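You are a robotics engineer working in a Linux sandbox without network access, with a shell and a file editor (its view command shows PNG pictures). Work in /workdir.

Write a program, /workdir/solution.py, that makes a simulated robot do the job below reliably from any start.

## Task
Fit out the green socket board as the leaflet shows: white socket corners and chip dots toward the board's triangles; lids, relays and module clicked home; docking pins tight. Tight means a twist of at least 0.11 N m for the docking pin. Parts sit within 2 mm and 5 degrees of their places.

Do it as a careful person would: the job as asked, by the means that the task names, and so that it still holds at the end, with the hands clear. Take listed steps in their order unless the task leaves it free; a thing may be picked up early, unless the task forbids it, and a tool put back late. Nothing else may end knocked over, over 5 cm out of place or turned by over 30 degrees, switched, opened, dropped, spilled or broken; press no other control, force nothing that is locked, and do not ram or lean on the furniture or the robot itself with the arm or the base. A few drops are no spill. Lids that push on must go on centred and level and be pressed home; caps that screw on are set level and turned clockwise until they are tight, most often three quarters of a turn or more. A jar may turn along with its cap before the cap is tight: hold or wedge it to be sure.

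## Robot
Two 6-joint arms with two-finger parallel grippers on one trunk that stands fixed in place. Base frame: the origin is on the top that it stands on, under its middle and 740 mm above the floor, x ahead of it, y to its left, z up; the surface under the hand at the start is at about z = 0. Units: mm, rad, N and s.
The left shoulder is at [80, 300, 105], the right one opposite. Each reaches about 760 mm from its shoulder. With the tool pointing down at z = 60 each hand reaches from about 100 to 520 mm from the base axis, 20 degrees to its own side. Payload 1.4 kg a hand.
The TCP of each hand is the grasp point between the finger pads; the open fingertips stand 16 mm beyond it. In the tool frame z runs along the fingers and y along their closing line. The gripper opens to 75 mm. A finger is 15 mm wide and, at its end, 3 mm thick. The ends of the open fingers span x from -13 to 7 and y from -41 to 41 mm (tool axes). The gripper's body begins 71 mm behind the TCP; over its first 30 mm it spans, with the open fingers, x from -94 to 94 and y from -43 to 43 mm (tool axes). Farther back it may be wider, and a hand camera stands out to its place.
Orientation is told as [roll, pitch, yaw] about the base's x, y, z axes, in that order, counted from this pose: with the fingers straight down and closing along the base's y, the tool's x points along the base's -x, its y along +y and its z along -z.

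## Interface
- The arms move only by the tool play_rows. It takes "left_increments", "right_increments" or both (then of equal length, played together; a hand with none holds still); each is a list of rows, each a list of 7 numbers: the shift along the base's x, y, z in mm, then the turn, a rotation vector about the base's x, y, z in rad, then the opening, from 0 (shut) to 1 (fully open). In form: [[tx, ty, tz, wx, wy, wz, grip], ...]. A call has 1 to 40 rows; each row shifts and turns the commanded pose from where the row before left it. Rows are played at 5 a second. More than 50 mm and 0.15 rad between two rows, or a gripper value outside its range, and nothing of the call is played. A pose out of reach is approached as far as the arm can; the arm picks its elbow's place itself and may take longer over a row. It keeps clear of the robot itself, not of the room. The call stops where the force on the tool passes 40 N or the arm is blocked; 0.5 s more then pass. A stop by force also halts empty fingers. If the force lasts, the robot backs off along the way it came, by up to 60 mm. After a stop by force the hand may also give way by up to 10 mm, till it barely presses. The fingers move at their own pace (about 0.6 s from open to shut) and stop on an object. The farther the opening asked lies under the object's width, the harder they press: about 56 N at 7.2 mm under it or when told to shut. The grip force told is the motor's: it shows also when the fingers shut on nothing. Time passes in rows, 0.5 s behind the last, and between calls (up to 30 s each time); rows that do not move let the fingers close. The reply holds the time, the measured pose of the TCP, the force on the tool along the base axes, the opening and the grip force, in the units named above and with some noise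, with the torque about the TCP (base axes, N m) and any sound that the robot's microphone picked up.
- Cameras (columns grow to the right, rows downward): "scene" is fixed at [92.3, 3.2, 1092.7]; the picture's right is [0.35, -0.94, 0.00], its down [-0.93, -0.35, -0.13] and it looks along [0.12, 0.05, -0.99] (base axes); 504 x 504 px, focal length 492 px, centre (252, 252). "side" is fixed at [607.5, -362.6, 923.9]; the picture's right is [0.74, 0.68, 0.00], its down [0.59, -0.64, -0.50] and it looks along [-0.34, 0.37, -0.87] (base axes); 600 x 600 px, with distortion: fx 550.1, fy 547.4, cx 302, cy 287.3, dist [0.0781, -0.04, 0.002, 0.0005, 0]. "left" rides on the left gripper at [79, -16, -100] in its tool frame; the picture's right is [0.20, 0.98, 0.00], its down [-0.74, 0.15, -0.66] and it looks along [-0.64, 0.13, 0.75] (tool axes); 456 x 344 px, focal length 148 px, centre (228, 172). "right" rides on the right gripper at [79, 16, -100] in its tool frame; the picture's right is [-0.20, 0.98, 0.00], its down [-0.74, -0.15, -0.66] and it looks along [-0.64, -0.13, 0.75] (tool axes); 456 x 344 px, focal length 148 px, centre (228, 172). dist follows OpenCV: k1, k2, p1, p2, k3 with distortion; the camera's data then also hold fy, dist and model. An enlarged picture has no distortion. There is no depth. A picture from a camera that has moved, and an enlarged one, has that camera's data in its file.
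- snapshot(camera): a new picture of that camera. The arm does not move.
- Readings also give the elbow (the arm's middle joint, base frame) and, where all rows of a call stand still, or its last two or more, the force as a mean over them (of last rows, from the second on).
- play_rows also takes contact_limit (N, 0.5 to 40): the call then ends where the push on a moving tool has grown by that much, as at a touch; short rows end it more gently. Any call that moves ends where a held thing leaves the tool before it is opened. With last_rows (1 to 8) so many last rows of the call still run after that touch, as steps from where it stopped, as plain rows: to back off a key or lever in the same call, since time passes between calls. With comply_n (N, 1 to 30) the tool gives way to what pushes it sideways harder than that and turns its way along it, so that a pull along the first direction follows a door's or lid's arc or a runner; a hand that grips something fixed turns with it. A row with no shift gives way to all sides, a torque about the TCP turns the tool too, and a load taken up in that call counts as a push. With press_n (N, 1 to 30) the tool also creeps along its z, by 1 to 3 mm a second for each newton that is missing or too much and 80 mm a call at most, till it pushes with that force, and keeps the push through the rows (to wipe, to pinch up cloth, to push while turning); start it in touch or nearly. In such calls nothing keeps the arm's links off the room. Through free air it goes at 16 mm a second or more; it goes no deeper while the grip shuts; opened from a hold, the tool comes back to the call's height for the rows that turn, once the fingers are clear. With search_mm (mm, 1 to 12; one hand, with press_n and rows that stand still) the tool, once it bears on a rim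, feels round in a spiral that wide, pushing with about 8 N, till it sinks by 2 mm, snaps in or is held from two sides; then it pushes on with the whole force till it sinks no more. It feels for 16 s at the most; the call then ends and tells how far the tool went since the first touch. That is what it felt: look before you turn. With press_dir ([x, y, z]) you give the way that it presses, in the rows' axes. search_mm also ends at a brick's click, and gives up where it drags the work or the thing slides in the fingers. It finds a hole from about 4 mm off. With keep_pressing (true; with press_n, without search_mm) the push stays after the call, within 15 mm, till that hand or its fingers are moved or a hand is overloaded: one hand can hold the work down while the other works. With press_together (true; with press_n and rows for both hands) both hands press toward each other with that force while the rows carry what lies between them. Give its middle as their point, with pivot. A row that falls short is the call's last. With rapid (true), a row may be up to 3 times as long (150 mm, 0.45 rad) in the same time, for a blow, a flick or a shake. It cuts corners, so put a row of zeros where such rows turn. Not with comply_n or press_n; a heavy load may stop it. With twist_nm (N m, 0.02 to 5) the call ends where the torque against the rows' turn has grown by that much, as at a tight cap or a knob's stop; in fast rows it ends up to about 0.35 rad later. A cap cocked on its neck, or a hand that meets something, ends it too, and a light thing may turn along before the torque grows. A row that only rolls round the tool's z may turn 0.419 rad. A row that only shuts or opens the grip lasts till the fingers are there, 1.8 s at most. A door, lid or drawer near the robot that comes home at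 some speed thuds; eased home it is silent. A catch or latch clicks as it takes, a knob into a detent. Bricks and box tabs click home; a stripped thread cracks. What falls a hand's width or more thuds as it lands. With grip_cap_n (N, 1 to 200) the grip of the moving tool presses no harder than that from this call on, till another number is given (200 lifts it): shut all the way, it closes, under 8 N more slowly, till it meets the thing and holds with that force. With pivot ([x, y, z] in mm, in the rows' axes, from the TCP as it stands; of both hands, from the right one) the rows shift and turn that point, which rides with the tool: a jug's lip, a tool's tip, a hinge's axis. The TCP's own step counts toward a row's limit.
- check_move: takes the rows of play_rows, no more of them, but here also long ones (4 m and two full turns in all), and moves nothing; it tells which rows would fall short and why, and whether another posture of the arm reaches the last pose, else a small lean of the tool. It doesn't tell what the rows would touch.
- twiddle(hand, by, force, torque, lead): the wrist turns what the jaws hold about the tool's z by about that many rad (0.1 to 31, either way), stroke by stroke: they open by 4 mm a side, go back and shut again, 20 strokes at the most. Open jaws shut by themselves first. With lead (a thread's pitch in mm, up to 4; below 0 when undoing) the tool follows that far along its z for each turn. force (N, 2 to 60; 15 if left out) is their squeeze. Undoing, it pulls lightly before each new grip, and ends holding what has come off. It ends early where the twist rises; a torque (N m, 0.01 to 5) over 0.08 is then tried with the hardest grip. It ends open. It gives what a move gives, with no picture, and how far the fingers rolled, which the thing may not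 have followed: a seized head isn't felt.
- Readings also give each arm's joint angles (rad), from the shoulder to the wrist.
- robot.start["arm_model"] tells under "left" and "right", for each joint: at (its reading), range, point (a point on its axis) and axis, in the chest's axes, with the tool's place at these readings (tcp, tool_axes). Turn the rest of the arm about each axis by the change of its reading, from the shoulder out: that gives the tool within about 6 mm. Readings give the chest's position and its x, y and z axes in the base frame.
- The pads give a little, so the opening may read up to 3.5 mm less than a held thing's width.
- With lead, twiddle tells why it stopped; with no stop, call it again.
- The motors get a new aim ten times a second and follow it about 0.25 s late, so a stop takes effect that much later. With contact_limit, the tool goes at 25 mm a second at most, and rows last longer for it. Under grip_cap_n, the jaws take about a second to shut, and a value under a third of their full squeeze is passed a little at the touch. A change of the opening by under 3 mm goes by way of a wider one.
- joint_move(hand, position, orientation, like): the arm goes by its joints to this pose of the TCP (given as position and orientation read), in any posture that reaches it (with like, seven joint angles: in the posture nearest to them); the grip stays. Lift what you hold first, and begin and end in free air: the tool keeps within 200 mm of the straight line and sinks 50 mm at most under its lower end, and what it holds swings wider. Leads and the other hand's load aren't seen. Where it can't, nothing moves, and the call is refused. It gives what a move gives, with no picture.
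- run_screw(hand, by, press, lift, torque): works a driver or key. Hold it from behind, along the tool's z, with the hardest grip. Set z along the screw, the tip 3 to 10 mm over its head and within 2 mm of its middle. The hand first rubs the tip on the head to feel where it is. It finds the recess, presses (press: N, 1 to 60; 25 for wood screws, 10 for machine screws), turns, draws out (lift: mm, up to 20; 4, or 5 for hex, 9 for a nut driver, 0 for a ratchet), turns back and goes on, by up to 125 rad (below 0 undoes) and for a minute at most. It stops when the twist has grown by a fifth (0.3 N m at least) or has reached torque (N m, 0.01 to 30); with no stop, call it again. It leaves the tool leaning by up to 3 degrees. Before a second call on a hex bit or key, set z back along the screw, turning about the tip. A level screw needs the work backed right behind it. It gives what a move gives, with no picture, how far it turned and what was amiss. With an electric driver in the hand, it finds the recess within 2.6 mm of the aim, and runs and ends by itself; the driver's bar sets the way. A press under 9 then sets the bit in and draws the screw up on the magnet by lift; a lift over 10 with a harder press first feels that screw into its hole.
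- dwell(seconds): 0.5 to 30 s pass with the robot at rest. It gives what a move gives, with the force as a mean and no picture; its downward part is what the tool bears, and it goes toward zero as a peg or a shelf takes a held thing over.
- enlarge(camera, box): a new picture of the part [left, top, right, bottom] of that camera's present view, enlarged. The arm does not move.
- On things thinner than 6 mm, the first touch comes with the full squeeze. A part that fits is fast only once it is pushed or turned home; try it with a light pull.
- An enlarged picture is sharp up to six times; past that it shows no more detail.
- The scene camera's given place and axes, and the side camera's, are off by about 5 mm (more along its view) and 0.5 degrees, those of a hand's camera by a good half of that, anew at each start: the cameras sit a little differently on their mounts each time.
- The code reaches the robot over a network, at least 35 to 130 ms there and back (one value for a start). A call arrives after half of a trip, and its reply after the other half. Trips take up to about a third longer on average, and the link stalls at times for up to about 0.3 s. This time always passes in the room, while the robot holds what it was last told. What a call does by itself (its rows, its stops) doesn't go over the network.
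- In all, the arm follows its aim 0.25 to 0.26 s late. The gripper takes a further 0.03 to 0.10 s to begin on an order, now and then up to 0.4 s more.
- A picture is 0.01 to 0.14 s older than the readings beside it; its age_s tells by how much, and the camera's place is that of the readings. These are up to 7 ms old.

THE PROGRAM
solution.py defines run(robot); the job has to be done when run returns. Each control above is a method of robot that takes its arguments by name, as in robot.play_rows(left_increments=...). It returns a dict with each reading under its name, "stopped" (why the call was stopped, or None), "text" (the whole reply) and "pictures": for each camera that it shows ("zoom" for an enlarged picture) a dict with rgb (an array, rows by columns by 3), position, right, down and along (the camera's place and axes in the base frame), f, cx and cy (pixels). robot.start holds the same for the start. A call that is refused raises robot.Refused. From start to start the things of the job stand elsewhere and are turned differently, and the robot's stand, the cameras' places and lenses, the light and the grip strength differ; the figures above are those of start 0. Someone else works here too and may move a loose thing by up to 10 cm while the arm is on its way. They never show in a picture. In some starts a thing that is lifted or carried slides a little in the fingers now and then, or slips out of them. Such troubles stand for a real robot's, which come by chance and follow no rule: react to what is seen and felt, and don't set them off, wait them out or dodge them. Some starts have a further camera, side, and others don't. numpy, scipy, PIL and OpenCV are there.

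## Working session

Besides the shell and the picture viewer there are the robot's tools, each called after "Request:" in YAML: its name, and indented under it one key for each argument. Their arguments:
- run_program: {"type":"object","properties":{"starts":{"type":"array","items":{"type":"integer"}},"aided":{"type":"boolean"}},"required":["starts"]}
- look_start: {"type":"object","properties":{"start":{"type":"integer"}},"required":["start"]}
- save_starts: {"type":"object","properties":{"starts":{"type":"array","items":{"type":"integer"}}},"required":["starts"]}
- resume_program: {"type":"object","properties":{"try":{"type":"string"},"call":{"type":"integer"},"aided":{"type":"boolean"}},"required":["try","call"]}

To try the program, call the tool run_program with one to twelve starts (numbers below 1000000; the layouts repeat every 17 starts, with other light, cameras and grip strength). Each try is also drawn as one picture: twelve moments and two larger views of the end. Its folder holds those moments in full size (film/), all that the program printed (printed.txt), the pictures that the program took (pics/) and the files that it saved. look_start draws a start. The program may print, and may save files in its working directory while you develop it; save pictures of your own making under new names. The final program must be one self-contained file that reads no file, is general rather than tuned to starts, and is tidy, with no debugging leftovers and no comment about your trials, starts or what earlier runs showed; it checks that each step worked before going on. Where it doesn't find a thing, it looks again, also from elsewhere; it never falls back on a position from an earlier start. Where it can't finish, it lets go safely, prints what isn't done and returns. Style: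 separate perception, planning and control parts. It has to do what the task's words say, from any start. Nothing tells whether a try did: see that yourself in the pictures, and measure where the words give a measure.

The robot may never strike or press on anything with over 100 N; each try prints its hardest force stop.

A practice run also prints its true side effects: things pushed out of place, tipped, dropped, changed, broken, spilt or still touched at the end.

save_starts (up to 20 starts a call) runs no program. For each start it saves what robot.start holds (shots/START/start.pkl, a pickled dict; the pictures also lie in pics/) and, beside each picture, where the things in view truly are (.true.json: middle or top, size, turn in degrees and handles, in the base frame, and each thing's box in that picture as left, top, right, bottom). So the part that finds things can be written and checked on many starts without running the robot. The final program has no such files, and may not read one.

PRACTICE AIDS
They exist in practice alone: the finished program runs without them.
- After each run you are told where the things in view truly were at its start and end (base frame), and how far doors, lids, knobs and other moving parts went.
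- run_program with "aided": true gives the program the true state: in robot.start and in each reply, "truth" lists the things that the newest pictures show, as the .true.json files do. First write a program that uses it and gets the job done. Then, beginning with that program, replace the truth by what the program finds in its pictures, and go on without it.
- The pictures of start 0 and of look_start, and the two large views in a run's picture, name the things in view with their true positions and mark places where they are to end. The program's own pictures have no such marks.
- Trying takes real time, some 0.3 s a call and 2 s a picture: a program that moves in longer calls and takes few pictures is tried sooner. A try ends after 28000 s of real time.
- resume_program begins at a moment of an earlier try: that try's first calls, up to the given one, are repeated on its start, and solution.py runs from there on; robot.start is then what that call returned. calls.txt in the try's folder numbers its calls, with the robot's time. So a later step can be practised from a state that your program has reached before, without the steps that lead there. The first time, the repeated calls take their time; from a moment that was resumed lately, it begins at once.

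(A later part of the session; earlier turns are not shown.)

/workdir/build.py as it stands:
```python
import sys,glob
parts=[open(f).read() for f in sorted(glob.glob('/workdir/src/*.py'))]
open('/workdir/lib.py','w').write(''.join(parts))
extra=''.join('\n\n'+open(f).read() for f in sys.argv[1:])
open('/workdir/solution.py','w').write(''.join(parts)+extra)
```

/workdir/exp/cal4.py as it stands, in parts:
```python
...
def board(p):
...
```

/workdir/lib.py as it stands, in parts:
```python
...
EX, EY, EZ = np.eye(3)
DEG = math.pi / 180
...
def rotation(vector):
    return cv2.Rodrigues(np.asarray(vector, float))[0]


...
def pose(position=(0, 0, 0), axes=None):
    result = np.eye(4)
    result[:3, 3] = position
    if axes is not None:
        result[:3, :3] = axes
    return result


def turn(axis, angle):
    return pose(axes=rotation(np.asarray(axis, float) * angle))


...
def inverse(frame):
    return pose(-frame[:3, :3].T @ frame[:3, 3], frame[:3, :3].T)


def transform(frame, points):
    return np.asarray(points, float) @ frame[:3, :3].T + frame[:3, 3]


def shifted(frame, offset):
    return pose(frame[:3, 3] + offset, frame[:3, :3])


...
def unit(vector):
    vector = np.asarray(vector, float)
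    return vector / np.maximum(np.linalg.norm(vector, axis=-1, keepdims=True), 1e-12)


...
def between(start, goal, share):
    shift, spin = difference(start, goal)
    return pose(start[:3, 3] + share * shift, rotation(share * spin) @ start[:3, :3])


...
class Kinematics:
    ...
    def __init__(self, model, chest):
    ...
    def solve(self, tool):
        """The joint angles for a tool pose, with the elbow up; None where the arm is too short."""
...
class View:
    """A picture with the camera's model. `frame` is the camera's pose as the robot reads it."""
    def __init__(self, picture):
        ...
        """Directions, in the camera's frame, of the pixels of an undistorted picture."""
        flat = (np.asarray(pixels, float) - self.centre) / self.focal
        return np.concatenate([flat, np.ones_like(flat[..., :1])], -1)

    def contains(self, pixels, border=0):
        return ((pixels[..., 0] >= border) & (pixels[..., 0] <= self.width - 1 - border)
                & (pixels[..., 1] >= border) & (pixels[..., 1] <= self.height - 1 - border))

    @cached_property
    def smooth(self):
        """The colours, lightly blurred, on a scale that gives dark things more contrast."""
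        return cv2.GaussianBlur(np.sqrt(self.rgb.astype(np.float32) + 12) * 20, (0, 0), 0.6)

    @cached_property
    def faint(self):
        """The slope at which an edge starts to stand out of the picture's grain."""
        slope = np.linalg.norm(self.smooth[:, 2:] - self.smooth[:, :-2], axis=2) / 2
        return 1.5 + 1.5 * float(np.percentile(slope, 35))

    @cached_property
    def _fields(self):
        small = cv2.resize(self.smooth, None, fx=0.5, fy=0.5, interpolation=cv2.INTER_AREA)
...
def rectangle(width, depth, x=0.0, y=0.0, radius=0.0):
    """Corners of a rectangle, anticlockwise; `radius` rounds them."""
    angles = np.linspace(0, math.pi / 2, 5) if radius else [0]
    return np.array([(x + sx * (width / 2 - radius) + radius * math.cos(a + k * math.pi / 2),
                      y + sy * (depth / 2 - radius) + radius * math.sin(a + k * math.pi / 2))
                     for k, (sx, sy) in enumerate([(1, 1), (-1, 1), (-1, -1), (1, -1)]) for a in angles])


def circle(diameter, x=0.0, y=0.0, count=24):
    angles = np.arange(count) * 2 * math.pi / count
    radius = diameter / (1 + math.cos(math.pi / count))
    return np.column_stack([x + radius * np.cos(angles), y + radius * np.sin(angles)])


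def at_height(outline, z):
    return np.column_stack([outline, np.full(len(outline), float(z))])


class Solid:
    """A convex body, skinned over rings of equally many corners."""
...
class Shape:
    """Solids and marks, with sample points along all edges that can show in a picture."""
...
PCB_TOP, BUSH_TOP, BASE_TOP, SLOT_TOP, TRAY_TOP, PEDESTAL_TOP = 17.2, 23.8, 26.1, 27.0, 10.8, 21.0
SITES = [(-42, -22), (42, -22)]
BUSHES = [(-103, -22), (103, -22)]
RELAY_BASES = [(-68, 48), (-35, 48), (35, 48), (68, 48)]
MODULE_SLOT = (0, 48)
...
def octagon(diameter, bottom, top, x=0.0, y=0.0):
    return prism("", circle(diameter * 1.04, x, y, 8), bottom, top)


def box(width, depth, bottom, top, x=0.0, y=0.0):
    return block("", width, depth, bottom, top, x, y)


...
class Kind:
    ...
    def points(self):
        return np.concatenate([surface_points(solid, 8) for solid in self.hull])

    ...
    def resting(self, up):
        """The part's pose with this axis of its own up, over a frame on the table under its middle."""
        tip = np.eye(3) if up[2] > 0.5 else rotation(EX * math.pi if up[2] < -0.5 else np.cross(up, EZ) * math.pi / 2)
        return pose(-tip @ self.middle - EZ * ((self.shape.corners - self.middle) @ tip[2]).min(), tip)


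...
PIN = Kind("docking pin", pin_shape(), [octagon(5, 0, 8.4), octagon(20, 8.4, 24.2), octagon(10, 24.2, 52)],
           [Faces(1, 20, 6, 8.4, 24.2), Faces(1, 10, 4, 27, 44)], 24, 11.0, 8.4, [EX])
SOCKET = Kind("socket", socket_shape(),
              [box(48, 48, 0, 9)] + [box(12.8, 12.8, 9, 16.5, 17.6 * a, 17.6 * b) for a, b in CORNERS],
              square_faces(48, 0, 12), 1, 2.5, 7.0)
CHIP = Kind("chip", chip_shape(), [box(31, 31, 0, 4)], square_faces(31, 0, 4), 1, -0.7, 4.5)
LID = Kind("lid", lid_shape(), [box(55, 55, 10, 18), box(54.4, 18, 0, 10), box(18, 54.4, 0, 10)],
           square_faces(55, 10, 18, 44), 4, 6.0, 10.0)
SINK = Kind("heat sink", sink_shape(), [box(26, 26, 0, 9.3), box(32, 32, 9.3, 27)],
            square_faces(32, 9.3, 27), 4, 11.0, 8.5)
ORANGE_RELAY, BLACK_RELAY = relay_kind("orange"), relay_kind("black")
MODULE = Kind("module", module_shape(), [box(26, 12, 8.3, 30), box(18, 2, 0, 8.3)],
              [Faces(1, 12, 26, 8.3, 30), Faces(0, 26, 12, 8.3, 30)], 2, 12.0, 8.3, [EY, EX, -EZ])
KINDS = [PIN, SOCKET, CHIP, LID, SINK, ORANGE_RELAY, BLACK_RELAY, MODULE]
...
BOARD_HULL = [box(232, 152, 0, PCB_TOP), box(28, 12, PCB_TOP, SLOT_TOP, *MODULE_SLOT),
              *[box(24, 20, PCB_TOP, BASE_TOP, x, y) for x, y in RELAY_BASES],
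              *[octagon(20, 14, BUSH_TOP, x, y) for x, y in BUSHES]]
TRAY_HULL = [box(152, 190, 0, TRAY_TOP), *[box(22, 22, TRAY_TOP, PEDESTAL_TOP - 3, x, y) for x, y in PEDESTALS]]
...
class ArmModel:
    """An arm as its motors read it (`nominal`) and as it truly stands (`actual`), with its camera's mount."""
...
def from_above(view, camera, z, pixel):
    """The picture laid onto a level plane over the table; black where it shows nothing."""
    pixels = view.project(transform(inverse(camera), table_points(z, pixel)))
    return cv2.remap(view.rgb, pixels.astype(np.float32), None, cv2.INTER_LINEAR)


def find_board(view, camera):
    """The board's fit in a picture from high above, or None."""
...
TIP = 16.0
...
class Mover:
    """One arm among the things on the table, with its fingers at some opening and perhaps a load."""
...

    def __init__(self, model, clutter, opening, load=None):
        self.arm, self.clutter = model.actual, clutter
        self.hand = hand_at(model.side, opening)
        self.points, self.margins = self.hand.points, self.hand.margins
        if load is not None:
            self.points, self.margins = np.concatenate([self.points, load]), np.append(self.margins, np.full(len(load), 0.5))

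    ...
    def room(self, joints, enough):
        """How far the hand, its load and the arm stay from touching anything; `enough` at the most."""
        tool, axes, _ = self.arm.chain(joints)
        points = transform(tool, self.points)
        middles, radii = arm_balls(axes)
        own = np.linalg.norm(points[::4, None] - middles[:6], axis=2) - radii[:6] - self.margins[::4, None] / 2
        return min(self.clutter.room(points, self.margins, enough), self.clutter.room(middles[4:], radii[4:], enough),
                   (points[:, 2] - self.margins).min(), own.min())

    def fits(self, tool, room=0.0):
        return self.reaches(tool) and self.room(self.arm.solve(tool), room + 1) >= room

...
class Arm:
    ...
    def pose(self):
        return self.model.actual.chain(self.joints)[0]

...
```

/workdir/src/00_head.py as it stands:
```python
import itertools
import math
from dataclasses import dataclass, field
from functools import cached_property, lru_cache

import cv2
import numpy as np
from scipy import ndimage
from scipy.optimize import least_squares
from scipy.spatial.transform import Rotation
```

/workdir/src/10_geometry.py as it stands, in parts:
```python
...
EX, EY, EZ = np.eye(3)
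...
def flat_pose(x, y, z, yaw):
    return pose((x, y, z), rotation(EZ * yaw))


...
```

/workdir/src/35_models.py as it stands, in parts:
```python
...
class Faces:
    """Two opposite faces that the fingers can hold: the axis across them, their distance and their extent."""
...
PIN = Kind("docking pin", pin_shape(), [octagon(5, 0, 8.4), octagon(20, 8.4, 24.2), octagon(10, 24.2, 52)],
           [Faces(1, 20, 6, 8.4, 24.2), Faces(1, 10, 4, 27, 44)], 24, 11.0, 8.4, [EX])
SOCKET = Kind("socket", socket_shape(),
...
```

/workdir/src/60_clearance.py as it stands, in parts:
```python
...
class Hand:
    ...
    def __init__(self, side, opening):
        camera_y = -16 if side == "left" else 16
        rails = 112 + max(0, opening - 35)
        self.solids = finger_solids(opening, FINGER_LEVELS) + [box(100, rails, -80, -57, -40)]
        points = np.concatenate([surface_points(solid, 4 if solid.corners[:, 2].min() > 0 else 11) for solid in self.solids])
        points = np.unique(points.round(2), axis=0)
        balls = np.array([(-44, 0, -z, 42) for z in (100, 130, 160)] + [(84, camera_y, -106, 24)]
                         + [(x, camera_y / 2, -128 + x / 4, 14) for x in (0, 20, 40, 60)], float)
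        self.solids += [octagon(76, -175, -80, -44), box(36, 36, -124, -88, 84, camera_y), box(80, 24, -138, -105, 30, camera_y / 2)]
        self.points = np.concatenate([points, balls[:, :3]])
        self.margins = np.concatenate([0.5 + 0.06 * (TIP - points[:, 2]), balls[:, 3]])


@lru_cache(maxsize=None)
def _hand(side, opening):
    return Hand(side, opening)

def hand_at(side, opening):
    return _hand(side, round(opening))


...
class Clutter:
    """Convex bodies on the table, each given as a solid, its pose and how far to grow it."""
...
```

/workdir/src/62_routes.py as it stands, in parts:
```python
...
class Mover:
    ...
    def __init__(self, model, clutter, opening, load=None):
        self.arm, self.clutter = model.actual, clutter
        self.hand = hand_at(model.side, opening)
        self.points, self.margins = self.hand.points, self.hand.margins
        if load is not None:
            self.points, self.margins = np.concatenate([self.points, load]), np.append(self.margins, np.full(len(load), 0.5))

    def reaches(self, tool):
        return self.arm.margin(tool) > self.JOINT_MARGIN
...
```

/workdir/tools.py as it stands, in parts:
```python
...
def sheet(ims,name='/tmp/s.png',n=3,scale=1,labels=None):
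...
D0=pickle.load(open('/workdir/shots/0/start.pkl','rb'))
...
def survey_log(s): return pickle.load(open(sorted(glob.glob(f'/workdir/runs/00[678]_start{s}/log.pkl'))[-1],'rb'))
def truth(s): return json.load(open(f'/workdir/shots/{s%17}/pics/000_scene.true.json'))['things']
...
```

```bash
cd /workdir && cat > src/38_bench.py <<'E'


# ======================================================================
# What is known about the bench
# ======================================================================

@dataclass(eq=False)
class Part:
    kind: Kind
    pose: np.ndarray
    doubt: float = 3.0      # how far it may be from that pose
    mounted: bool = False

    @property
    def middle(self):
        return transform(self.pose, self.kind.middle)

    @property
    def upright(self):
        return self.pose[2, 2] > 0.9


@dataclass(eq=False)
class Seat:
    name: str
    kind: Kind
    place: np.ndarray       # the mounted part's pose in the board's frame
    clicks: bool = False
    under: "Seat" = None    # the seat that has to be filled first
    part: Part = None


def leaflet_steps():
    """The seats, step by step as on the leaflet."""
    def stack(kind, z, under=(None, None), clicks=False):
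        return [Seat(f"{kind.name} on site {number + 1}", kind, pose((*SITES[number], PCB_TOP + z)), clicks, under[number])
                for number in range(2)]

    def relays(kind, numbers):
        return [Seat(f"{kind.name} in K{k}", kind, pose((*RELAY_BASES[k - 1], BASE_TOP - kind.plug)), True) for k in numbers]

    pins = [Seat(f"{side} docking pin", PIN, pose((*bush, BUSH_TOP - PIN.plug))) for side, bush in zip(("left", "right"), BUSHES)]
    sockets = stack(SOCKET, 0)
    chips = stack(CHIP, 12, sockets)
    lids = stack(LID, 6.5, chips, True)
    module = Seat("module in the ID slot", MODULE, pose((*MODULE_SLOT, SLOT_TOP - MODULE.plug)), True)
    return [pins, sockets, chips, lids, stack(SINK, 16, lids), relays(ORANGE_RELAY, (1, 3)), relays(BLACK_RELAY, (2, 4)), [module]]


@dataclass
class Bench:
    board: np.ndarray = None
    tray: np.ndarray = None
    parts: list = field(default_factory=list)       # on the table or on the board, not in a hand
    fixtures: list = field(default_factory=list)    # bodies that stay where they are
    strangers: list = field(default_factory=list)   # bodies over things that are no part of the job

    def bodies(self, without=()):
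        bodies = self.fixtures + self.strangers + [(solid, self.board, 0.0) for solid in BOARD_HULL]
        if self.tray is not None:
            bodies += [(solid, self.tray, 0.5) for solid in TRAY_HULL]
        return bodies + [(solid, part.pose, part.doubt) for part in self.parts if part not in without for solid in part.kind.hull]

    def screens(self, without=()):
        """The parts, as screens for fits."""
        return [(part.kind.screen, part.pose, 0.5) for part in self.parts if part not in without]
E
python3 - <<'E'
s=open('/workdir/src/35_models.py').read()
s=s.replace('''    @cached_property
    def middle(self):''','''    @cached_property
    def screen(self):
        return Shape(self.hull, spacing=20)

    @cached_property
    def middle(self):''')
open('/workdir/src/35_models.py','w').write(s)
E
cat > src/64_grasps.py <<'E'


# ======================================================================
# Planning: ways to hold a part, and to reach it where it lies or goes
# ======================================================================

FINGER_OUTLINE = np.array([(-6, TIP), (6, TIP), (7, -19), (-40, -19), (-20, 2)], float)


@dataclass(eq=False)
class Grasp:
    tool: np.ndarray    # the tool's pose in the part's frame
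    width: float
    cost: float = 0.0

    def lowest(self, up):
        """How far down the fingers reach, along a direction in the part's frame."""
        return (transform(self.tool, np.insert(FINGER_OUTLINE, 1, 0, axis=1)) @ up).min()


def grip_cost(kind, faces, tool):
    """The cost of a grasp by how much of the faces its pads cover, and how centrally; None if too little."""
    spots = np.zeros((9, 9, 3))
    shares = (np.arange(9) + 0.5) / 9
    spots[..., 1 - faces.axis], spots[..., 2] = np.meshgrid((shares - 0.5) * faces.length, faces.bottom + shares * (faces.top - faces.bottom))
    x, _, z = transform(inverse(tool), spots.reshape(-1, 3)).T
    covered = (z < TIP) & (z > -10) & (x < 6) & (x > np.maximum(-12, z - TIP - 5))
    if covered.sum() < 3:
        return None
    patch = spots.reshape(-1, 3)[covered]
    height = np.ptp(z[covered]) + (faces.top - faces.bottom) / 9
    if height < min(5.5, faces.top - faces.bottom - 1.5):
        return None
    return 8 / height + 0.12 * abs(patch[:, 1 - faces.axis].mean())


@lru_cache(maxsize=None)
def grasps_of(kind, up=(0, 0, 1)):
    """Grasps, best first, of a part that rests with this axis of its own up; None stands for a part in the air."""
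    grasps = []
    for number, faces in enumerate(kind.faces):
        if up is not None and up[faces.axis]:
            continue
        upright = up is None or up[2] > 0
        floor = kind.floor if upright else 1.5 - kind.resting(np.array(up))[2, 3]
        rise = EZ if upright else np.array(up, float)
        closing = np.eye(3)[faces.axis]
        across, half = np.cross(EZ, closing), (faces.top - faces.bottom) / 2
        for flip, lean in itertools.product((1, -1), np.arange(-48, 49, 8) * DEG):
            approach = rotation(closing * lean) @ -rise
            axes = np.column_stack([np.cross(flip * closing, approach), flip * closing, approach])
            for offset, shallower in itertools.product((0, -4, 4) if kind.sides else (0,), (0, 4, 8) if kind.sides else (0,)):
                aim = EZ * (faces.bottom + half) + axes[:, 0] * (offset + 2)
                reach = min(10.0, half * abs(approach[2]) + faces.length / 2 * abs(approach @ across) + 5)
                grasp = Grasp(pose(aim + approach * (reach - TIP), axes), faces.width)
                grasp.tool = shifted(grasp.tool, -approach * (max(0, floor - grasp.lowest(rise)) / math.cos(lean) + shallower))
                cost = grip_cost(kind, faces, grasp.tool)
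                if cost is not None:
                    grasp.cost = cost + 3 * lean * lean + 0.5 * abs(lean) + 0.3 * number * bool(kind.sides)
                    grasps.append(grasp)
    return sorted(grasps, key=lambda grasp: grasp.cost)


def up_axis(place):
    """The axis of a part's own that is nearest to pointing up."""
    axis = np.abs(place[2, :3]).argmax()
    return tuple(int(x) for x in np.eye(3)[axis] * np.sign(place[2, axis]))


def alike(kind, place):
    """The poses that the part cannot be told from, with the same axis up."""
    poses = [place @ turn(EZ, 2 * math.pi * k / kind.turns) for k in range(kind.turns)]
    return [other for other in poses if other[2, :3] @ place[2, :3] > 0.99]


@dataclass
class Access:
    """How a hand comes to a part's place and leaves it."""
    place: np.ndarray   # the part's pose there
    tool: np.ndarray    # the tool's pose there,
    lifted: np.ndarray  # straight above it,
    clear: np.ndarray   # and where the fingertips are well over the part
    opening: float
    cost: float


def access(model, clutter, kind, place, grasp, lift):
    """The access to a part's pose with a grasp, which starts by `lift` mm straight up; None if there is none."""
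    tool = place @ grasp.tool
    margin = model.actual.margin(tool)
    if margin < Mover.JOINT_MARGIN:
        return None
    lifted = shifted(tool, EZ * lift)
    height = transform(place, kind.points)[:, 2].max() + 16 - grasp.lowest(place[2, :3]) - place[2, 3]
    inward = unit(np.append(model.base - tool[:2, 3], 0))
    inward -= tool[:3, 1] * (inward @ tool[:3, 1])
    for gap_cost, finger_gap in ((0, 6.5), (0.6, 4.0), (2.0, 2.2)):
        mover = Mover(model, clutter, grasp.width + 2 * finger_gap, table=False)
        room = mover.room(model.actual.solve(tool), 3.0)
        if room < 0 or not mover.fits(lifted):
            continue
        for way in (EZ, -tool[:3, 2], EZ + inward * 0.7):
            clear = shifted(lifted, way / way[2] * max(height - lift, 12))
            if mover.fits(clear) and mover.fits(between(lifted, clear, 0.5)):
                cost = gap_cost + (3 - room) / 4 + max(0, 0.25 - margin) * 3
                return Access(place, tool, lifted, clear, grasp.width + 2 * finger_gap, cost)
    return None


def best_access(model, clutter, kind, place, grasp, lift):
    """The cheapest access to any of the poses that look like this one."""
    poses = sorted(alike(kind, place), key=lambda other: -model.actual.margin(other @ grasp.tool))
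    best = None
    for other in poses:
        found = access(model, clutter, kind, other, grasp, lift)
        if found is not None and (best is None or found.cost < best.cost):
            best = found
        if best is not None and best.cost < 0.8:
            break
    return best
E
python3 - <<'E'
s=open('/workdir/src/62_routes.py').read()
s=s.replace('''    def __init__(self, model, clutter, opening, load=None):
        self.arm, self.clutter = model.actual, clutter
''','''    def __init__(self, model, clutter, opening, load=None, table=True):
        self.arm, self.clutter, self.table = model.actual, clutter, 0.0 if table else -1.0
''').replace("(points[:, 2] - self.margins).min(), own.min())","(points[:, 2] - self.margins).min() - self.table, own.min())")
open('/workdir/src/62_routes.py','w').write(s)
E
python3 build.py; ./py -c "
from lib import *
import time
np.set_printoptions(suppress=True,linewidth=200,precision=1)
for k in KINDS:
  for up in [(0,0,1)]+[tuple(int(x) for x in u) for u in k.sides]:
    t=time.time();G=grasps_of(k,up); print(k.name,up,len(G),round(time.time()-t,2),[(round(g.cost,2),g.width,transform(g.tool,[0,0,16]).round(1).tolist()) for g in (G[0],G[len(G)//4],G[-1])])
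"
```

```text
docking pin (0, 0, 1) 382 0.03 [(np.float64(0.57), 20, [-2.0, 0.0, 11.0]), (np.float64(1.12), 10, [-2.3, 0.0, 33.8]), (np.float64(4.06), 20, [1.9, 0.0, 22.7])]
docking pin (1, 0, 0) 342 0.03 [(np.float64(1.02), 20, [-7.7, 0.0, 17.2]), (np.float64(1.55), 10, [-3.3, 0.0, 29.0]), (np.float64(4.26), 10, [0.5, 0.0, 39.0])]
socket (0, 0, 1) 52 0.0 [(np.float64(0.91), 48, [0.0, 2.4, 3.3]), (np.float64(1.33), 48, [0.0, -2.6, 4.2]), (np.float64(4.27), 48, [4.1, 0.0, 7.0])]
chip (0, 0, 1) 52 0.0 [(np.float64(1.81), 31, [0.0, 2.3, 0.1]), (np.float64(2.18), 31, [-1.8, 0.0, 0.1]), (np.float64(4.83), 31, [4.9, 0.0, 3.8])]
lid (0, 0, 1) 52 0.0 [(np.float64(1.03), 55, [0.0, 1.0, 6.8]), (np.float64(1.21), 55, [2.0, 0.0, 6.0]), (np.float64(3.64), 55, [-0.9, 0.0, 10.5])]
heat sink (0, 0, 1) 52 0.0 [(np.float64(0.55), 32, [0.0, -2.0, 11.0]), (np.float64(0.96), 32, [-0.5, 0.0, 12.7]), (np.float64(3.66), 32, [0.0, 0.0, 15.5])]
orange relay (0, 0, 1) 466 0.03 [(np.float64(0.44), 16, [2.0, 0.0, 11.0]), (np.float64(1.13), 22, [0.0, 2.1, 19.8]), (np.float64(5.0), 16, [10.8, 0.0, 20.8])]
orange relay (1, 0, 0) 234 0.02 [(np.float64(0.57), 16, [-9.2, 0.0, 17.2]), (np.float64(1.28), 16, [-6.8, 0.0, 24.3]), (np.float64(4.09), 16, [0.6, 0.0, 9.5])]
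orange relay (0, 1, 0) 228 0.02 [(np.float64(0.97), 22, [0.0, -6.2, 21.2]), (np.float64(1.73), 22, [0.0, -0.8, 21.4]), (np.float64(4.55), 22, [0.0, 0.9, 29.1])]
orange relay (0, 0, -1) 468 0.03 [(np.float64(0.48), 16, [2.0, 0.0, 29.2]), (np.float64(1.1), 22, [0.0, 8.5, 27.1]), (np.float64(4.62), 22, [0.0, 8.4, 19.7])]
black relay (0, 0, 1) 466 0.03 [(np.float64(0.44), 16, [2.0, 0.0, 11.0]), (np.float64(1.13), 22, [0.0, 2.1, 19.8]), (np.float64(5.0), 16, [10.8, 0.0, 20.8])]
black relay (1, 0, 0) 234 0.02 [(np.float64(0.57), 16, [-9.2, 0.0, 17.2]), (np.float64(1.28), 16, [-6.8, 0.0, 24.3]), (np.float64(4.09), 16, [0.6, 0.0, 9.5])]
black relay (0, 1, 0) 228 0.01 [(np.float64(0.97), 22, [0.0, -6.2, 21.2]), (np.float64(1.73), 22, [0.0, -0.8, 21.4]), (np.float64(4.55), 22, [0.0, 0.9, 29.1])]
black relay (0, 0, -1) 468 0.03 [(np.float64(0.48), 16, [2.0, 0.0, 29.2]), (np.float64(1.1), 22, [0.0, 8.5, 27.1]), (np.float64(4.62), 22, [0.0, 8.4, 19.7])]
module (0, 0, 1) 458 0.03 [(np.float64(0.57), 12, [-1.1, 0.0, 12.8]), (np.float64(1.21), 26, [0.0, -1.8, 20.8]), (np.float64(5.12), 12, [11.9, 0.0, 21.8])]
module (0, 1, 0) 166 0.02 [(np.float64(1.08), 26, [0.0, -4.2, 21.2]), (np.float64(1.82), 26, [0.0, 0.5, 21.2]), (np.float64(4.57), 26, [0.0, 2.9, 25.3])]
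module (1, 0, 0) 234 0.01 [(np.float64(0.55), 12, [-10.0, 0.0, 17.2]), (np.float64(1.27), 12, [-5.6, 0.0, 19.6]), (np.float64(3.86), 12, [-1.3, 0.0, 11.6])]
module (0, 0, -1) 466 0.03 [(np.float64(0.54), 12, [2.0, 0.0, 28.5]), (np.float64(1.14), 26, [0.0, -3.2, 23.0]), (np.float64(4.61), 12, [-9.5, 0.0, 18.7])]
```

```bash
cd /workdir && python3 - <<'E'
s=open('/workdir/src/62_routes.py').read()
s=s.replace('''load=None, table=True):
        self.arm, self.clutter, self.table = model.actual, clutter, 0.0 if table else -1.0
''','''load=None, tips_on_table=False):
        self.arm, self.clutter = model.actual, clutter
''').replace("(points[:, 2] - self.margins).min() - self.table, own.min())","(points[:, 2] - self.margins)[self.off_table].min(), own.min())")
s=s.replace('''np.full(len(load), 0.5))
''','''np.full(len(load), 0.5))
        self.off_table = self.points[:, 2] < (-4 if tips_on_table else np.inf)
''')
open('/workdir/src/62_routes.py','w').write(s)
s=open('/workdir/src/64_grasps.py').read()
s=s.replace("table=False","tips_on_table=True")
s=s.replace('''    x, _, z = transform(inverse(tool), spots.reshape(-1, 3)).T
''','''    x, y, z = transform(inverse(tool), kind.points).T
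    if ((np.abs(y) > faces.width / 2 + 1) & (z < TIP + 2) & (x < 8) & (x > z - TIP - 8)).any():
        return None
    x, _, z = transform(inverse(tool), spots.reshape(-1, 3)).T
''')
s=s.replace('''def grasps_of(kind, up=(0, 0, 1)):
    """Grasps, best first, of a part that rests with this axis of its own up; None stands for a part in the air."""''','''def grasps_of(kind, up=(0, 0, 1)):
    """Grasps, best first, of a part that rests with this axis of its own up."""''')
s=s.replace("if up is not None and up[faces.axis]:","if up[faces.axis]:").replace("upright = up is None or up[2] > 0","upright = up[2] > 0").replace("rise = EZ if upright else np.array(up, float)","rise = np.array(up, float)")
s=s.replace("axes[:, 0] * (offset + 2)","axes[:, 0] * (offset + (0 if kind is PIN and upright else 2))")
s=s.replace("0.3 * number * bool(kind.sides)","0.3 * number * bool(kind.sides) + 0.03 * abs(offset)")
open('/workdir/src/64_grasps.py','w').write(s)
s=open('/workdir/src/35_models.py').read()
s=s.replace("Faces(1, 10, 4, 27, 44)","Faces(1, 10, 4, 30, 44)")
open('/workdir/src/35_models.py','w').write(s)
E
cat > src/66_planner.py <<'E'


# ======================================================================
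# Planning: how a part gets to its seat
# ======================================================================

PICK_LIFT, HOVER, BACK_OFF = 8.0, 3.5, 38.0
HANDOVER_GAP = 4.0
STAGING_COST, HANDOVER_COST = 6.0, 8.0


def backed(tool, distance):
    return shifted(tool, -tool[:3, 2] * distance)


def hands_room(side, grasp, other_side, other):
    """The least room between two hands on one part, while either opens and draws back from it."""
    if grasp.tool[:3, 2] @ other.tool[:3, 2] > math.cos(55 * DEG):
        return -1.0
    room = 3.0
    for (side_a, a), (side_b, b) in itertools.permutations([(side, grasp), (other_side, other)]):
        still, moving = hand_at(side_a, a.width), hand_at(side_b, b.width + 2 * HANDOVER_GAP)
        for distance in (0, 12, BACK_OFF):
            relative = inverse(a.tool) @ backed(b.tool, distance)
            room = min(room, still.clutter.room(transform(relative, moving.points), moving.margins + 1, 3),
                       moving.clutter.room(transform(inverse(relative), still.points), still.margins + 1, 3))
            if room < 0:
                return room
    return room


@dataclass
class Handover:
    place: np.ndarray   # the part's pose in the air
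    grasp: Grasp        # the taking hand's grasp
    cost: float


@dataclass
class Pick:
    side: str
    grasp: Grasp
    access: Access
    cost: float


class Planner:
    """Ways for one part to one seat: straight there, by a free spot on the table, or from hand to hand."""

    def __init__(self, bench, models, part, seat):
        self.bench, self.part, self.seat, self.kind = bench, part, seat, part.kind
        self.models = {model.side: model for model in models}
        self.clutter = Clutter(bench.bodies(without=[part]))
        self.goal = bench.board @ seat.place
        self._mountings = {}

    @staticmethod
    def other(side):
        return "left" if side == "right" else "right"

    def mounting(self, side, grasp):
        """The access to the seat with a grasp, or None."""
        if (side, grasp) not in self._mountings:
            suits = grasp.tool[2, 2] < -math.cos(6 * DEG if self.kind is PIN else 55 * DEG)
            self._mountings[side, grasp] = suits and best_access(
                self.models[side], self.clutter, self.kind, self.goal, grasp, self.kind.plug + HOVER) or None
        return self._mountings[side, grasp]

    def picking(self, side, grasp, place):
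        return best_access(self.models[side], self.clutter, self.kind, place, grasp, PICK_LIFT)

    def _cheapest(self, grasps, find, count):
        """The cheapest few of (cost, side, grasp, access) that `find` allows."""
        found = []
        for grasp in grasps:
            if len(found) >= count and grasp.cost > found[count - 1][0]:
                break
            for side in self.models:
                way = find(side, grasp)
                if way is not None:
                    found.append((grasp.cost + way.cost, side, grasp, way))
            found.sort(key=lambda option: option[0])
        return found[:count]

    def _mountable(self, side, count):
        return self._cheapest(grasps_of(self.kind), lambda s, grasp: self.mounting(s, grasp) if s == side else None, count)

    def _pickable(self, side, count):
        return self._cheapest(grasps_of(self.kind, up_axis(self.part.pose)),
                              lambda s, grasp: self.picking(s, grasp, self.part.pose) if s == side else None, count)

    def straight(self):
        """The best pick from which the same hand can mount the part, or None."""
        def both(side, grasp):
            mounting = self.mounting(side, grasp)
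            picking = mounting and self.picking(side, grasp, self.part.pose)
            return picking and replace(picking, cost=picking.cost + mounting.cost)

        options = self._cheapest(grasps_of(self.kind), both, 1) if self.part.upright else []
        return next((Pick(side, grasp, way, cost) for cost, side, grasp, way in options), None)

    def pick(self):
        """The best pick from which the part can get to its seat in any way, or None."""
        best = self.straight()
        options = sorted((option for side in self.models for option in self._pickable(side, 40)), key=lambda option: option[0])
        for cost, side, grasp, way in options:
            if best is not None and best.cost < cost + STAGING_COST + 3:
                break
            onward = self.onward(side, grasp)
            if onward is not None and (best is None or cost + onward.cost < best.cost):
                best = Pick(side, grasp, way, cost + onward.cost)
        return best

    def onward(self, side, grasp):
        """What a hand that cannot mount its part should do: the Access to a free spot, a Handover, or None."""
        ways = [self.staging, self.handover] if self.kind is not PIN else [self.handover, self.staging]
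        for way in ways + [self.double_handover]:
            found = way(side, grasp)
            if found is not None:
                return found
        return None

    @cached_property
    def _spots(self):
        """Free spots on the table, those between the arms first."""
        grid = np.array(list(itertools.product(range(110, 480, 15), range(-330, 331, 15))), float)
        ring = circle(2 * self.kind.radius + 14, count=12)
        rooms = np.array([self.clutter.room(at_height(np.vstack([ring, ring / 2, [0, 0]]) + spot, 4), 0, 22) for spot in grid])
        order = np.argsort(np.linalg.norm(grid - [215, 0], axis=1) - 5 * rooms)
        spots = []
        for spot in grid[order][rooms[order] > 0]:
            if all(np.linalg.norm(spot - other) > 28 for other in spots):
                spots.append(spot)
        return spots[:30]

    def staging(self, side, grasp):
        """The access to a spot where the part can stand and be taken anew for its seat, or None."""
        if self.kind is MODULE or grasp.lowest(EZ) < self.kind.floor - 3 or grasp.tool[2, 2] > -0.6:
            return None
        mountable = sorted((option for s in self.models for option in self._mountable(s, 4)), key=lambda option: option[0])
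        best = None
        for number, spot in enumerate(self._spots):
            for yaw in np.arange(0, 2 * math.pi / self.kind.turns - 1e-3, 30 * DEG):
                place = flat_pose(*spot, 0, yaw)
                down = self.picking(side, grasp, place)
                for cost, taker, other, _ in mountable if down else ():
                    cost += STAGING_COST + down.cost + 0.1 * number
                    up = (best is None or cost < best.cost) and self.picking(taker, other, place)
                    if up and (best is None or cost + up.cost < best.cost):
                        best = replace(down, cost=cost + up.cost)
            if best is not None and best.cost < mountable[0][0] + STAGING_COST + 1.0 + 0.2 * number:
                break
        return best

    def _variants(self, grasp):
        """The same grasp on the part turned to look alike."""
        steps = range(0, self.kind.turns, 6 if self.kind is PIN else 1)
        return [replace(grasp, tool=turn(EZ, 2 * math.pi * k / self.kind.turns) @ grasp.tool) for k in steps]

    def _best_handover(self, side, grasp, takings):
        """The cheapest handover to one of these (cost, grasp) of the other hand."""
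        options = [(cost + (3 - room) * 0.6, variant) for cost, taking in takings for variant in self._variants(taking)
                   for room in [hands_room(side, grasp, self.other(side), variant)] if room >= 0]
        for cost, taking in sorted(options, key=lambda option: option[0])[:6]:
            place = self._meeting(side, grasp, taking)
            if place is not None:
                return Handover(place, taking, cost + HANDOVER_COST)
        return None

    def handover(self, side, grasp):
        """A handover to a grasp with which the other hand can mount the part, or None."""
        return self._best_handover(side, grasp, [(cost, taking) for cost, _, taking, _ in self._mountable(self.other(side), 40)])

    def double_handover(self, side, grasp):
        """A handover to a grasp from which this hand can take the part back and mount it, or None."""
        if not self._mountable(side, 1):
            return None
        takings = []
        for taking in sorted((g for up in self.kind.sides[:2] for g in grasps_of(self.kind, up_axis_of(up))), key=lambda g: g.cost)[:150]:
            if any(hands_room(side, grasp, self.other(side), variant) >= 0 for variant in self._variants(taking)):
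                back = self.handover(self.other(side), taking)
                takings += [(taking.cost + back.cost, taking)] if back else []
            if len(takings) >= 3:
                break
        return self._best_handover(side, grasp, takings)

    def _meeting(self, side, grasp, taking):
        """A pose in the air between the arms at which both can hold the part, or None."""
        hands = [(self.models[side], grasp), (self.models[self.other(side)], taking)]
        down = unit(grasp.tool[:3, 2] + taking.tool[:3, 2])
        across = unit(grasp.tool[:3, 2] - taking.tool[:3, 2]) * (-1 if side == "left" else 1)
        level = np.array([np.cross(across, -down), across, -down])
        options = []
        for x, swing, lean, bank in itertools.product((220, 280), (0, -30, 30, -60, 60), (0, 25, 50), (0, -25, 25)):
            axes = rotation(EZ * swing * DEG) @ rotation(-EY * lean * DEG) @ rotation(EX * bank * DEG) @ level
            place = pose(np.array([x, 0, 135]) - axes @ self.kind.middle, axes)
            margin = 0.45
            for model, hold in hands:
                margin = min(margin, model.actual.margin(place @ hold.tool)) if margin > 0.15 else margin
            if margin > 0.15:
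                options.append((abs(swing) / 200 + lean / 200 + abs(bank) / 100 - 3 * margin, place))
        for _, place in sorted(options, key=lambda option: option[0])[:8]:
            if all(Mover(model, self.clutter, hold.width + 2 * HANDOVER_GAP).fits(backed(place @ hold.tool, distance), 10)
                   for model, hold in hands for distance in (0, BACK_OFF)):
                return place
        return None


def up_axis_of(axis):
    return tuple(int(x) for x in axis)
E
sed -i 's/from dataclasses import dataclass, field/from dataclasses import dataclass, field, replace/' src/00_head.py
python3 - <<'E'
s=open('/workdir/src/60_clearance.py').read()
s=s.replace('''balls[:, 3]])
''','''balls[:, 3]])

    @cached_property
    def clutter(self):
        return Clutter((solid, np.eye(4), 0.0) for solid in self.solids)
''')
open('/workdir/src/60_clearance.py','w').write(s)
E
python3 build.py; cat > exp/v1.py <<'E'
from tools import *
ims=[]
for s in map(int,__import__('sys').argv[1:]):
    L=survey_log(s)
    for l in L[:2]:
        v=View(l['pic']); f=find_board(v,v.frame) if l is L[0] else f
        ims.append(from_above(v,v.frame,0,1.6)[::-1,::-1])
sheet(ims,n=2)
E
./py exp/v1.py 0 4 8
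```

```text
(no output)
```

View /tmp/s.png

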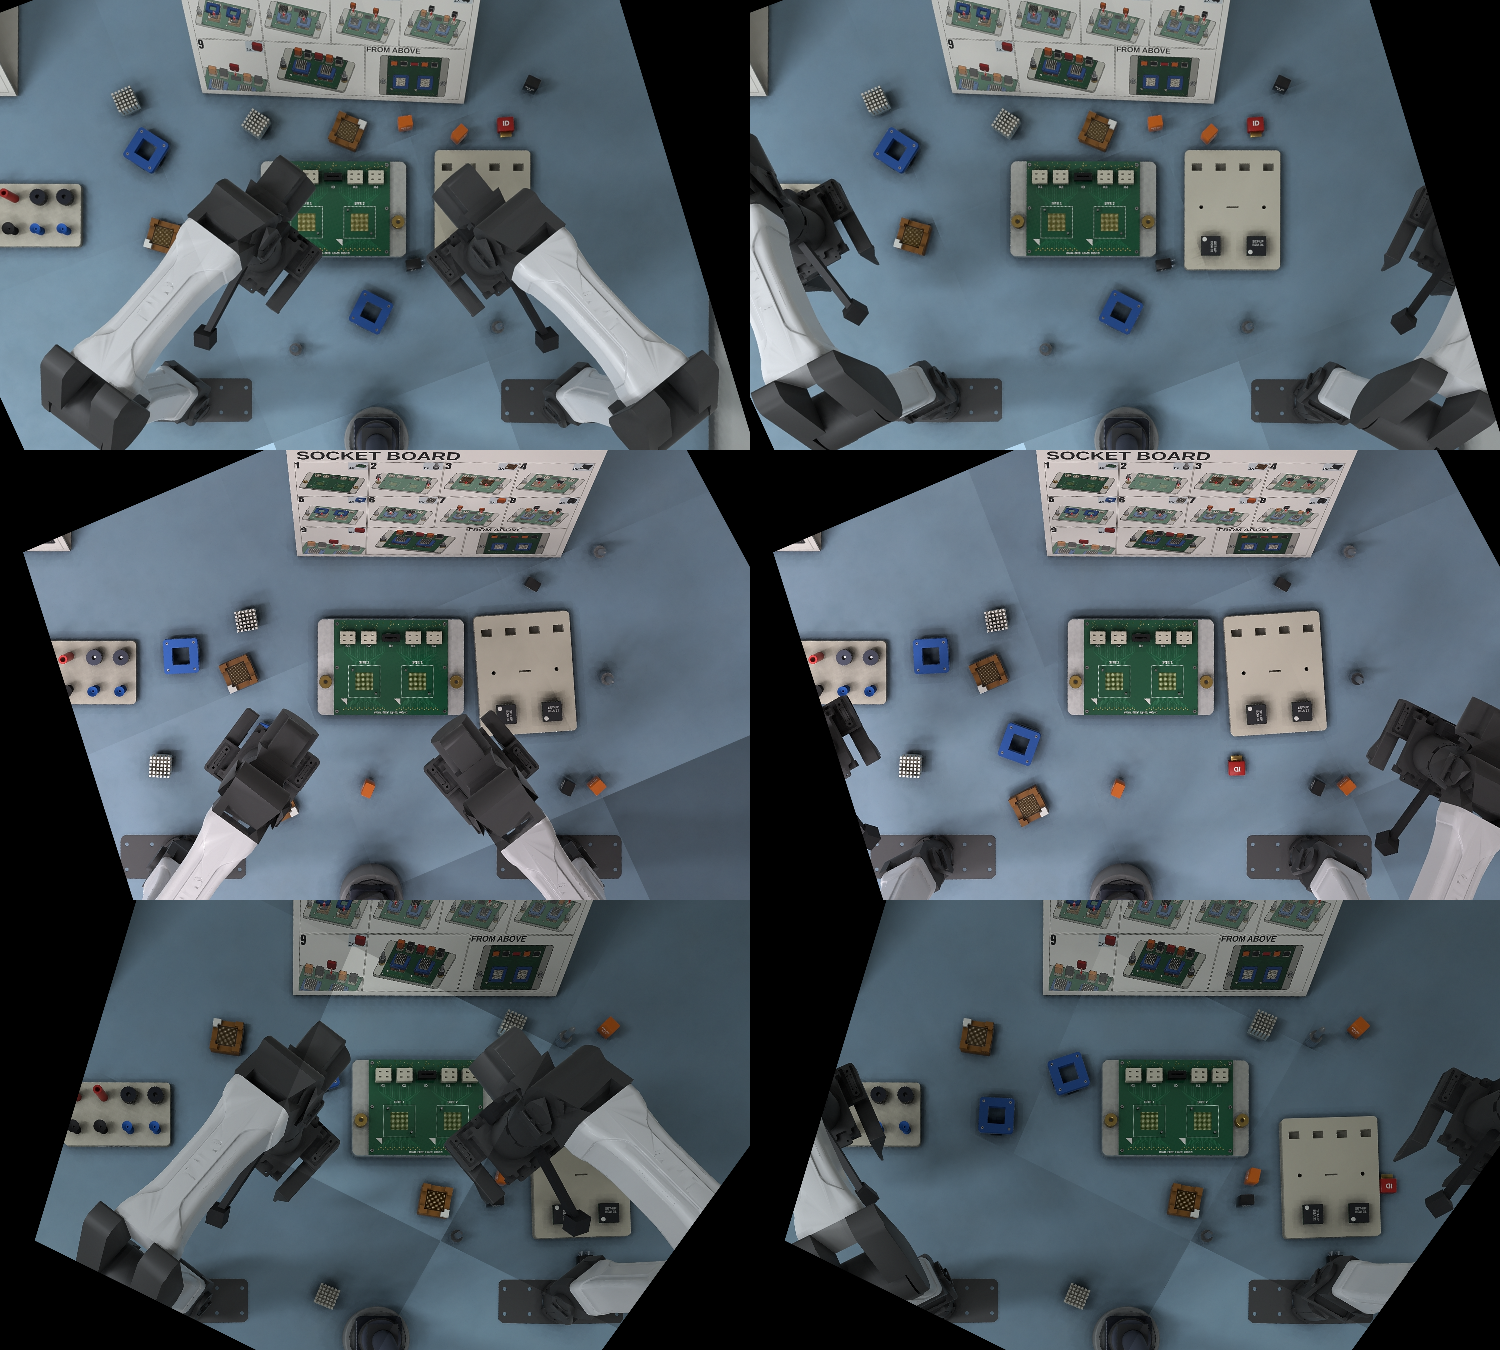

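```bash
cd /workdir && cat >> src/38_bench.py <<'E'


def robot_bodies(bases):
    """The robot's own stand: the middle column, and each arm's foot."""
    bodies = [(octagon(105, 0, 130), np.eye(4), 4.0), (octagon(60, 0, 1200), np.eye(4), 4.0)]
    for base in bases:
        bodies += [(box(74, 204, 0, 16), pose([*base, 0]), 2.0), (octagon(80, 0, 140), pose([*base, 0]), 4.0)]
    return bodies


def leaflet_body(start, end):
    """A sheet that leans back from a line on the table, which runs from right to left."""
    half = np.linalg.norm(end - start) / 2
    rings = [at_height(rectangle(300 - lean, 2 * half, 150 + lean / 2), z) for lean, z in ((0, 0), (145, 265))]
    along = end - start
    return Solid("", *rings), flat_pose(*(start + end) / 2, 0, math.atan2(-along[0], along[1])), 3.0
E
cat > exp/truthbench.py <<'E'
TB={0:(365,70),1:(365,70),2:(315,20),3:(365,-30),4:(365,-30),5:(315,20),6:(365,-30),7:(365,70),8:(365,-80),9:(365,-30),10:(365,-30),11:(365,-30),12:(315,-80),13:(365,70),14:(315,-80),15:(365,70),16:(365,70)}
def truth_parts(things):
    K={'test socket':SOCKET,'set-up chip':CHIP,'heat sink':SINK,'socket lid':LID,'docking pin':PIN,'memory module':MODULE}; parts=[]; n=0
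    for t in things:
        k=K.get(t['name'])
        if t['name']=='plug-in relay': k=(ORANGE_RELAY,BLACK_RELAY)[n%2]; n+=1
        if k is None: continue
        P=flat_pose(*t['centre'][:2],21 if k is CHIP else 0,t['yaw']*DEG)
        if t['tilt']: P=P@k.resting(EY if k is MODULE or t['foot_top_z'][1]==16 else EX)
        parts.append(Part(k,P,1.0))
    return parts
def truth_bench(s,things):
    b=Bench(); b.board=flat_pose(*TB[s%17],0,-90*DEG); b.parts=truth_parts(things)
    c=[p.pose[:3,3] for p in b.parts if p.kind is CHIP]; d=c[1]-c[0]; b.tray=flat_pose(*(c[0]+c[1])[:2]/2,0,math.atan2(d[1],d[0]))@pose((0,60,0))
    x,y=TB[s%17]; b.fixtures=robot_bodies([(60,300),(60,-300)])+[leaflet_body(np.array([x+172.,y-215]),np.array([x+172.,y+205]))]
    return b
E
cat > exp/plan1.py <<'E'
from tools import *
import time,sys
exec(open('exp/truthbench.py').read())
for s in map(int,sys.argv[1:]) if sys.argv[1:] else range(17):
    b=truth_bench(s,truth(s)); M=[ArmModel(D0,x) for x in('left','right')]; out=[]; t0=time.time()
    for step in leaflet_steps():
        todo=list(step)
        while todo:
            opts=[]; t=time.time()
            for seat in todo:
                for p in b.parts:
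                    if p.kind is seat.kind and not p.mounted:
                        P=Planner(b,M,p,seat); k=P.pick()
                        opts.append((k.cost if k else 99,seat,p,P,k))
            def total(o): return o[0]+sum(x[0] for x in opts if x[1] is not o[1] and x[2] is not o[2])
            c,seat,p,P,k=min(opts,key=lambda o:(round(total(o),3),o[0]))
            how='FAIL@%d,%d'%tuple(p.middle[:2]) if k is None else k.side[0]+('' if P.mounting(k.side,k.grasp) else {Access:'S',Handover:'H'}[type(P.onward(k.side,k.grasp))])
            out.append(f'{seat.kind.name.split()[-1][:4]}:{how}{c:.0f}'+(f'({time.time()-t:.0f}s)' if time.time()-t>3 else ''))
            p.pose=b.board@seat.place; p.mounted=True; p.doubt=0; todo.remove(seat)
    print(s,' '.join(out),'%.0fs'%(time.time()-t0),flush=True)
E
python3 build.py; timeout 550 ./py exp/plan1.py
```

```text
0 pin:l1(5s) pin:r1 sock:l1 sock:lS9 chip:r3 chip:l3 lid:l1 lid:l1 sink:l1 sink:l1 rela:r1(5s) rela:l2 rela:r1(28s) rela:lH13(12s) modu:rH12 61s
1 pin:l1(7s) pin:r1 sock:l1 sock:l1 chip:r3 chip:l3 lid:l1 lid:l1 sink:l1 sink:l1 rela:l1 rela:l1 rela:r1(4s) rela:r2 modu:FAIL@512,-4299 24s
2 pin:l1(6s) pin:r1 sock:l1 sock:l1 chip:r2 chip:r3 lid:l1 lid:l1 sink:l1 sink:l1 rela:l1(5s) rela:r1 rela:r0(3s) rela:l1 modu:FAIL@463,-14999(8s) 32s
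3 pin:l1(5s) pin:r1 sock:l1 sock:r1 chip:r2 chip:r3 lid:l1 lid:l1 sink:l1 sink:l1 rela:r0 rela:r1 rela:l1(5s) rela:l2 modu:rH11 23s
4 pin:r1(14s) pin:rS7(4s) sock:l1 sock:r1 chip:r2 chip:r3 lid:l1 lid:l1 sink:l1 sink:l1 rela:r0 rela:l1 rela:r1(5s) rela:r1 modu:rH11(4s) 35s
5 pin:l1(9s) pin:r1 sock:l1 sock:lS9 chip:r2 chip:r3 lid:l1 lid:l1 sink:l1 sink:l1 rela:r1(5s) rela:r1 rela:r1(9s) rela:l4 modu:rH11(4s) 40s
6 pin:l1(6s) pin:r1 sock:l1 sock:r2 chip:r2 chip:r3 lid:l1 lid:l1 sink:l1 sink:r1 rela:r0 rela:r1 rela:r0 rela:l1 modu:rH14(7s) 25s
7 pin:l1(6s) pin:r1 sock:l1 sock:l1 chip:r3 chip:l3 lid:l1 lid:l1 sink:l1 sink:l2 rela:l0(3s) rela:r1 rela:r1(10s) rela:r3(3s) modu:rH11(6s) 38s
8 pin:l1(6s) pin:r1 sock:r1 sock:l1 chip:r2 chip:r3 lid:l1 lid:l1 sink:r2(3s) sink:r2 rela:r0 rela:r1 rela:r0 rela:FAIL@124,-33599 modu:FAIL@248,-41999 22s
9 pin:l1(8s) pin:r1 sock:r1 sock:l1 chip:r2 chip:r3 lid:l1 lid:r1 sink:l1 sink:l1 rela:r1(6s) rela:r1 rela:r1(8s) rela:FAIL@595,-24499(3s) modu:lH11(6s) 41s
10 pin:r1(11s) pin:rS7(3s) sock:r1 sock:l1 chip:r2 chip:r3 lid:l1 lid:l1 sink:l1 sink:r1 rela:r0(4s) rela:r1 rela:l1(5s) rela:r1 modu:lH12(9s) 40s
11 pin:r1(86s) pin:rH10 sock:l1 sock:l1 chip:r2 chip:r3 lid:l1 lid:r1 sink:l1 sink:l1 rela:r0 rela:r1 rela:r0 rela:r1 modu:rH12 99s
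12 pin:r1(7s) pin:r1 sock:r1 sock:l1 chip:r2 chip:r2 lid:l1 lid:r1 sink:l1 sink:r1 rela:r0(9s) rela:r2(3s) rela:r0 rela:r1 modu:rH11(6s) 37s
13 pin:r1(11s) pin:rH11(3s) sock:l1 sock:l1 chip:r3 chip:l3 lid:l1 lid:l1 sink:l1 sink:l1 rela:l1(3s) rela:r1 rela:l0 rela:r1 modu:FAIL@612,-19999 27s
```

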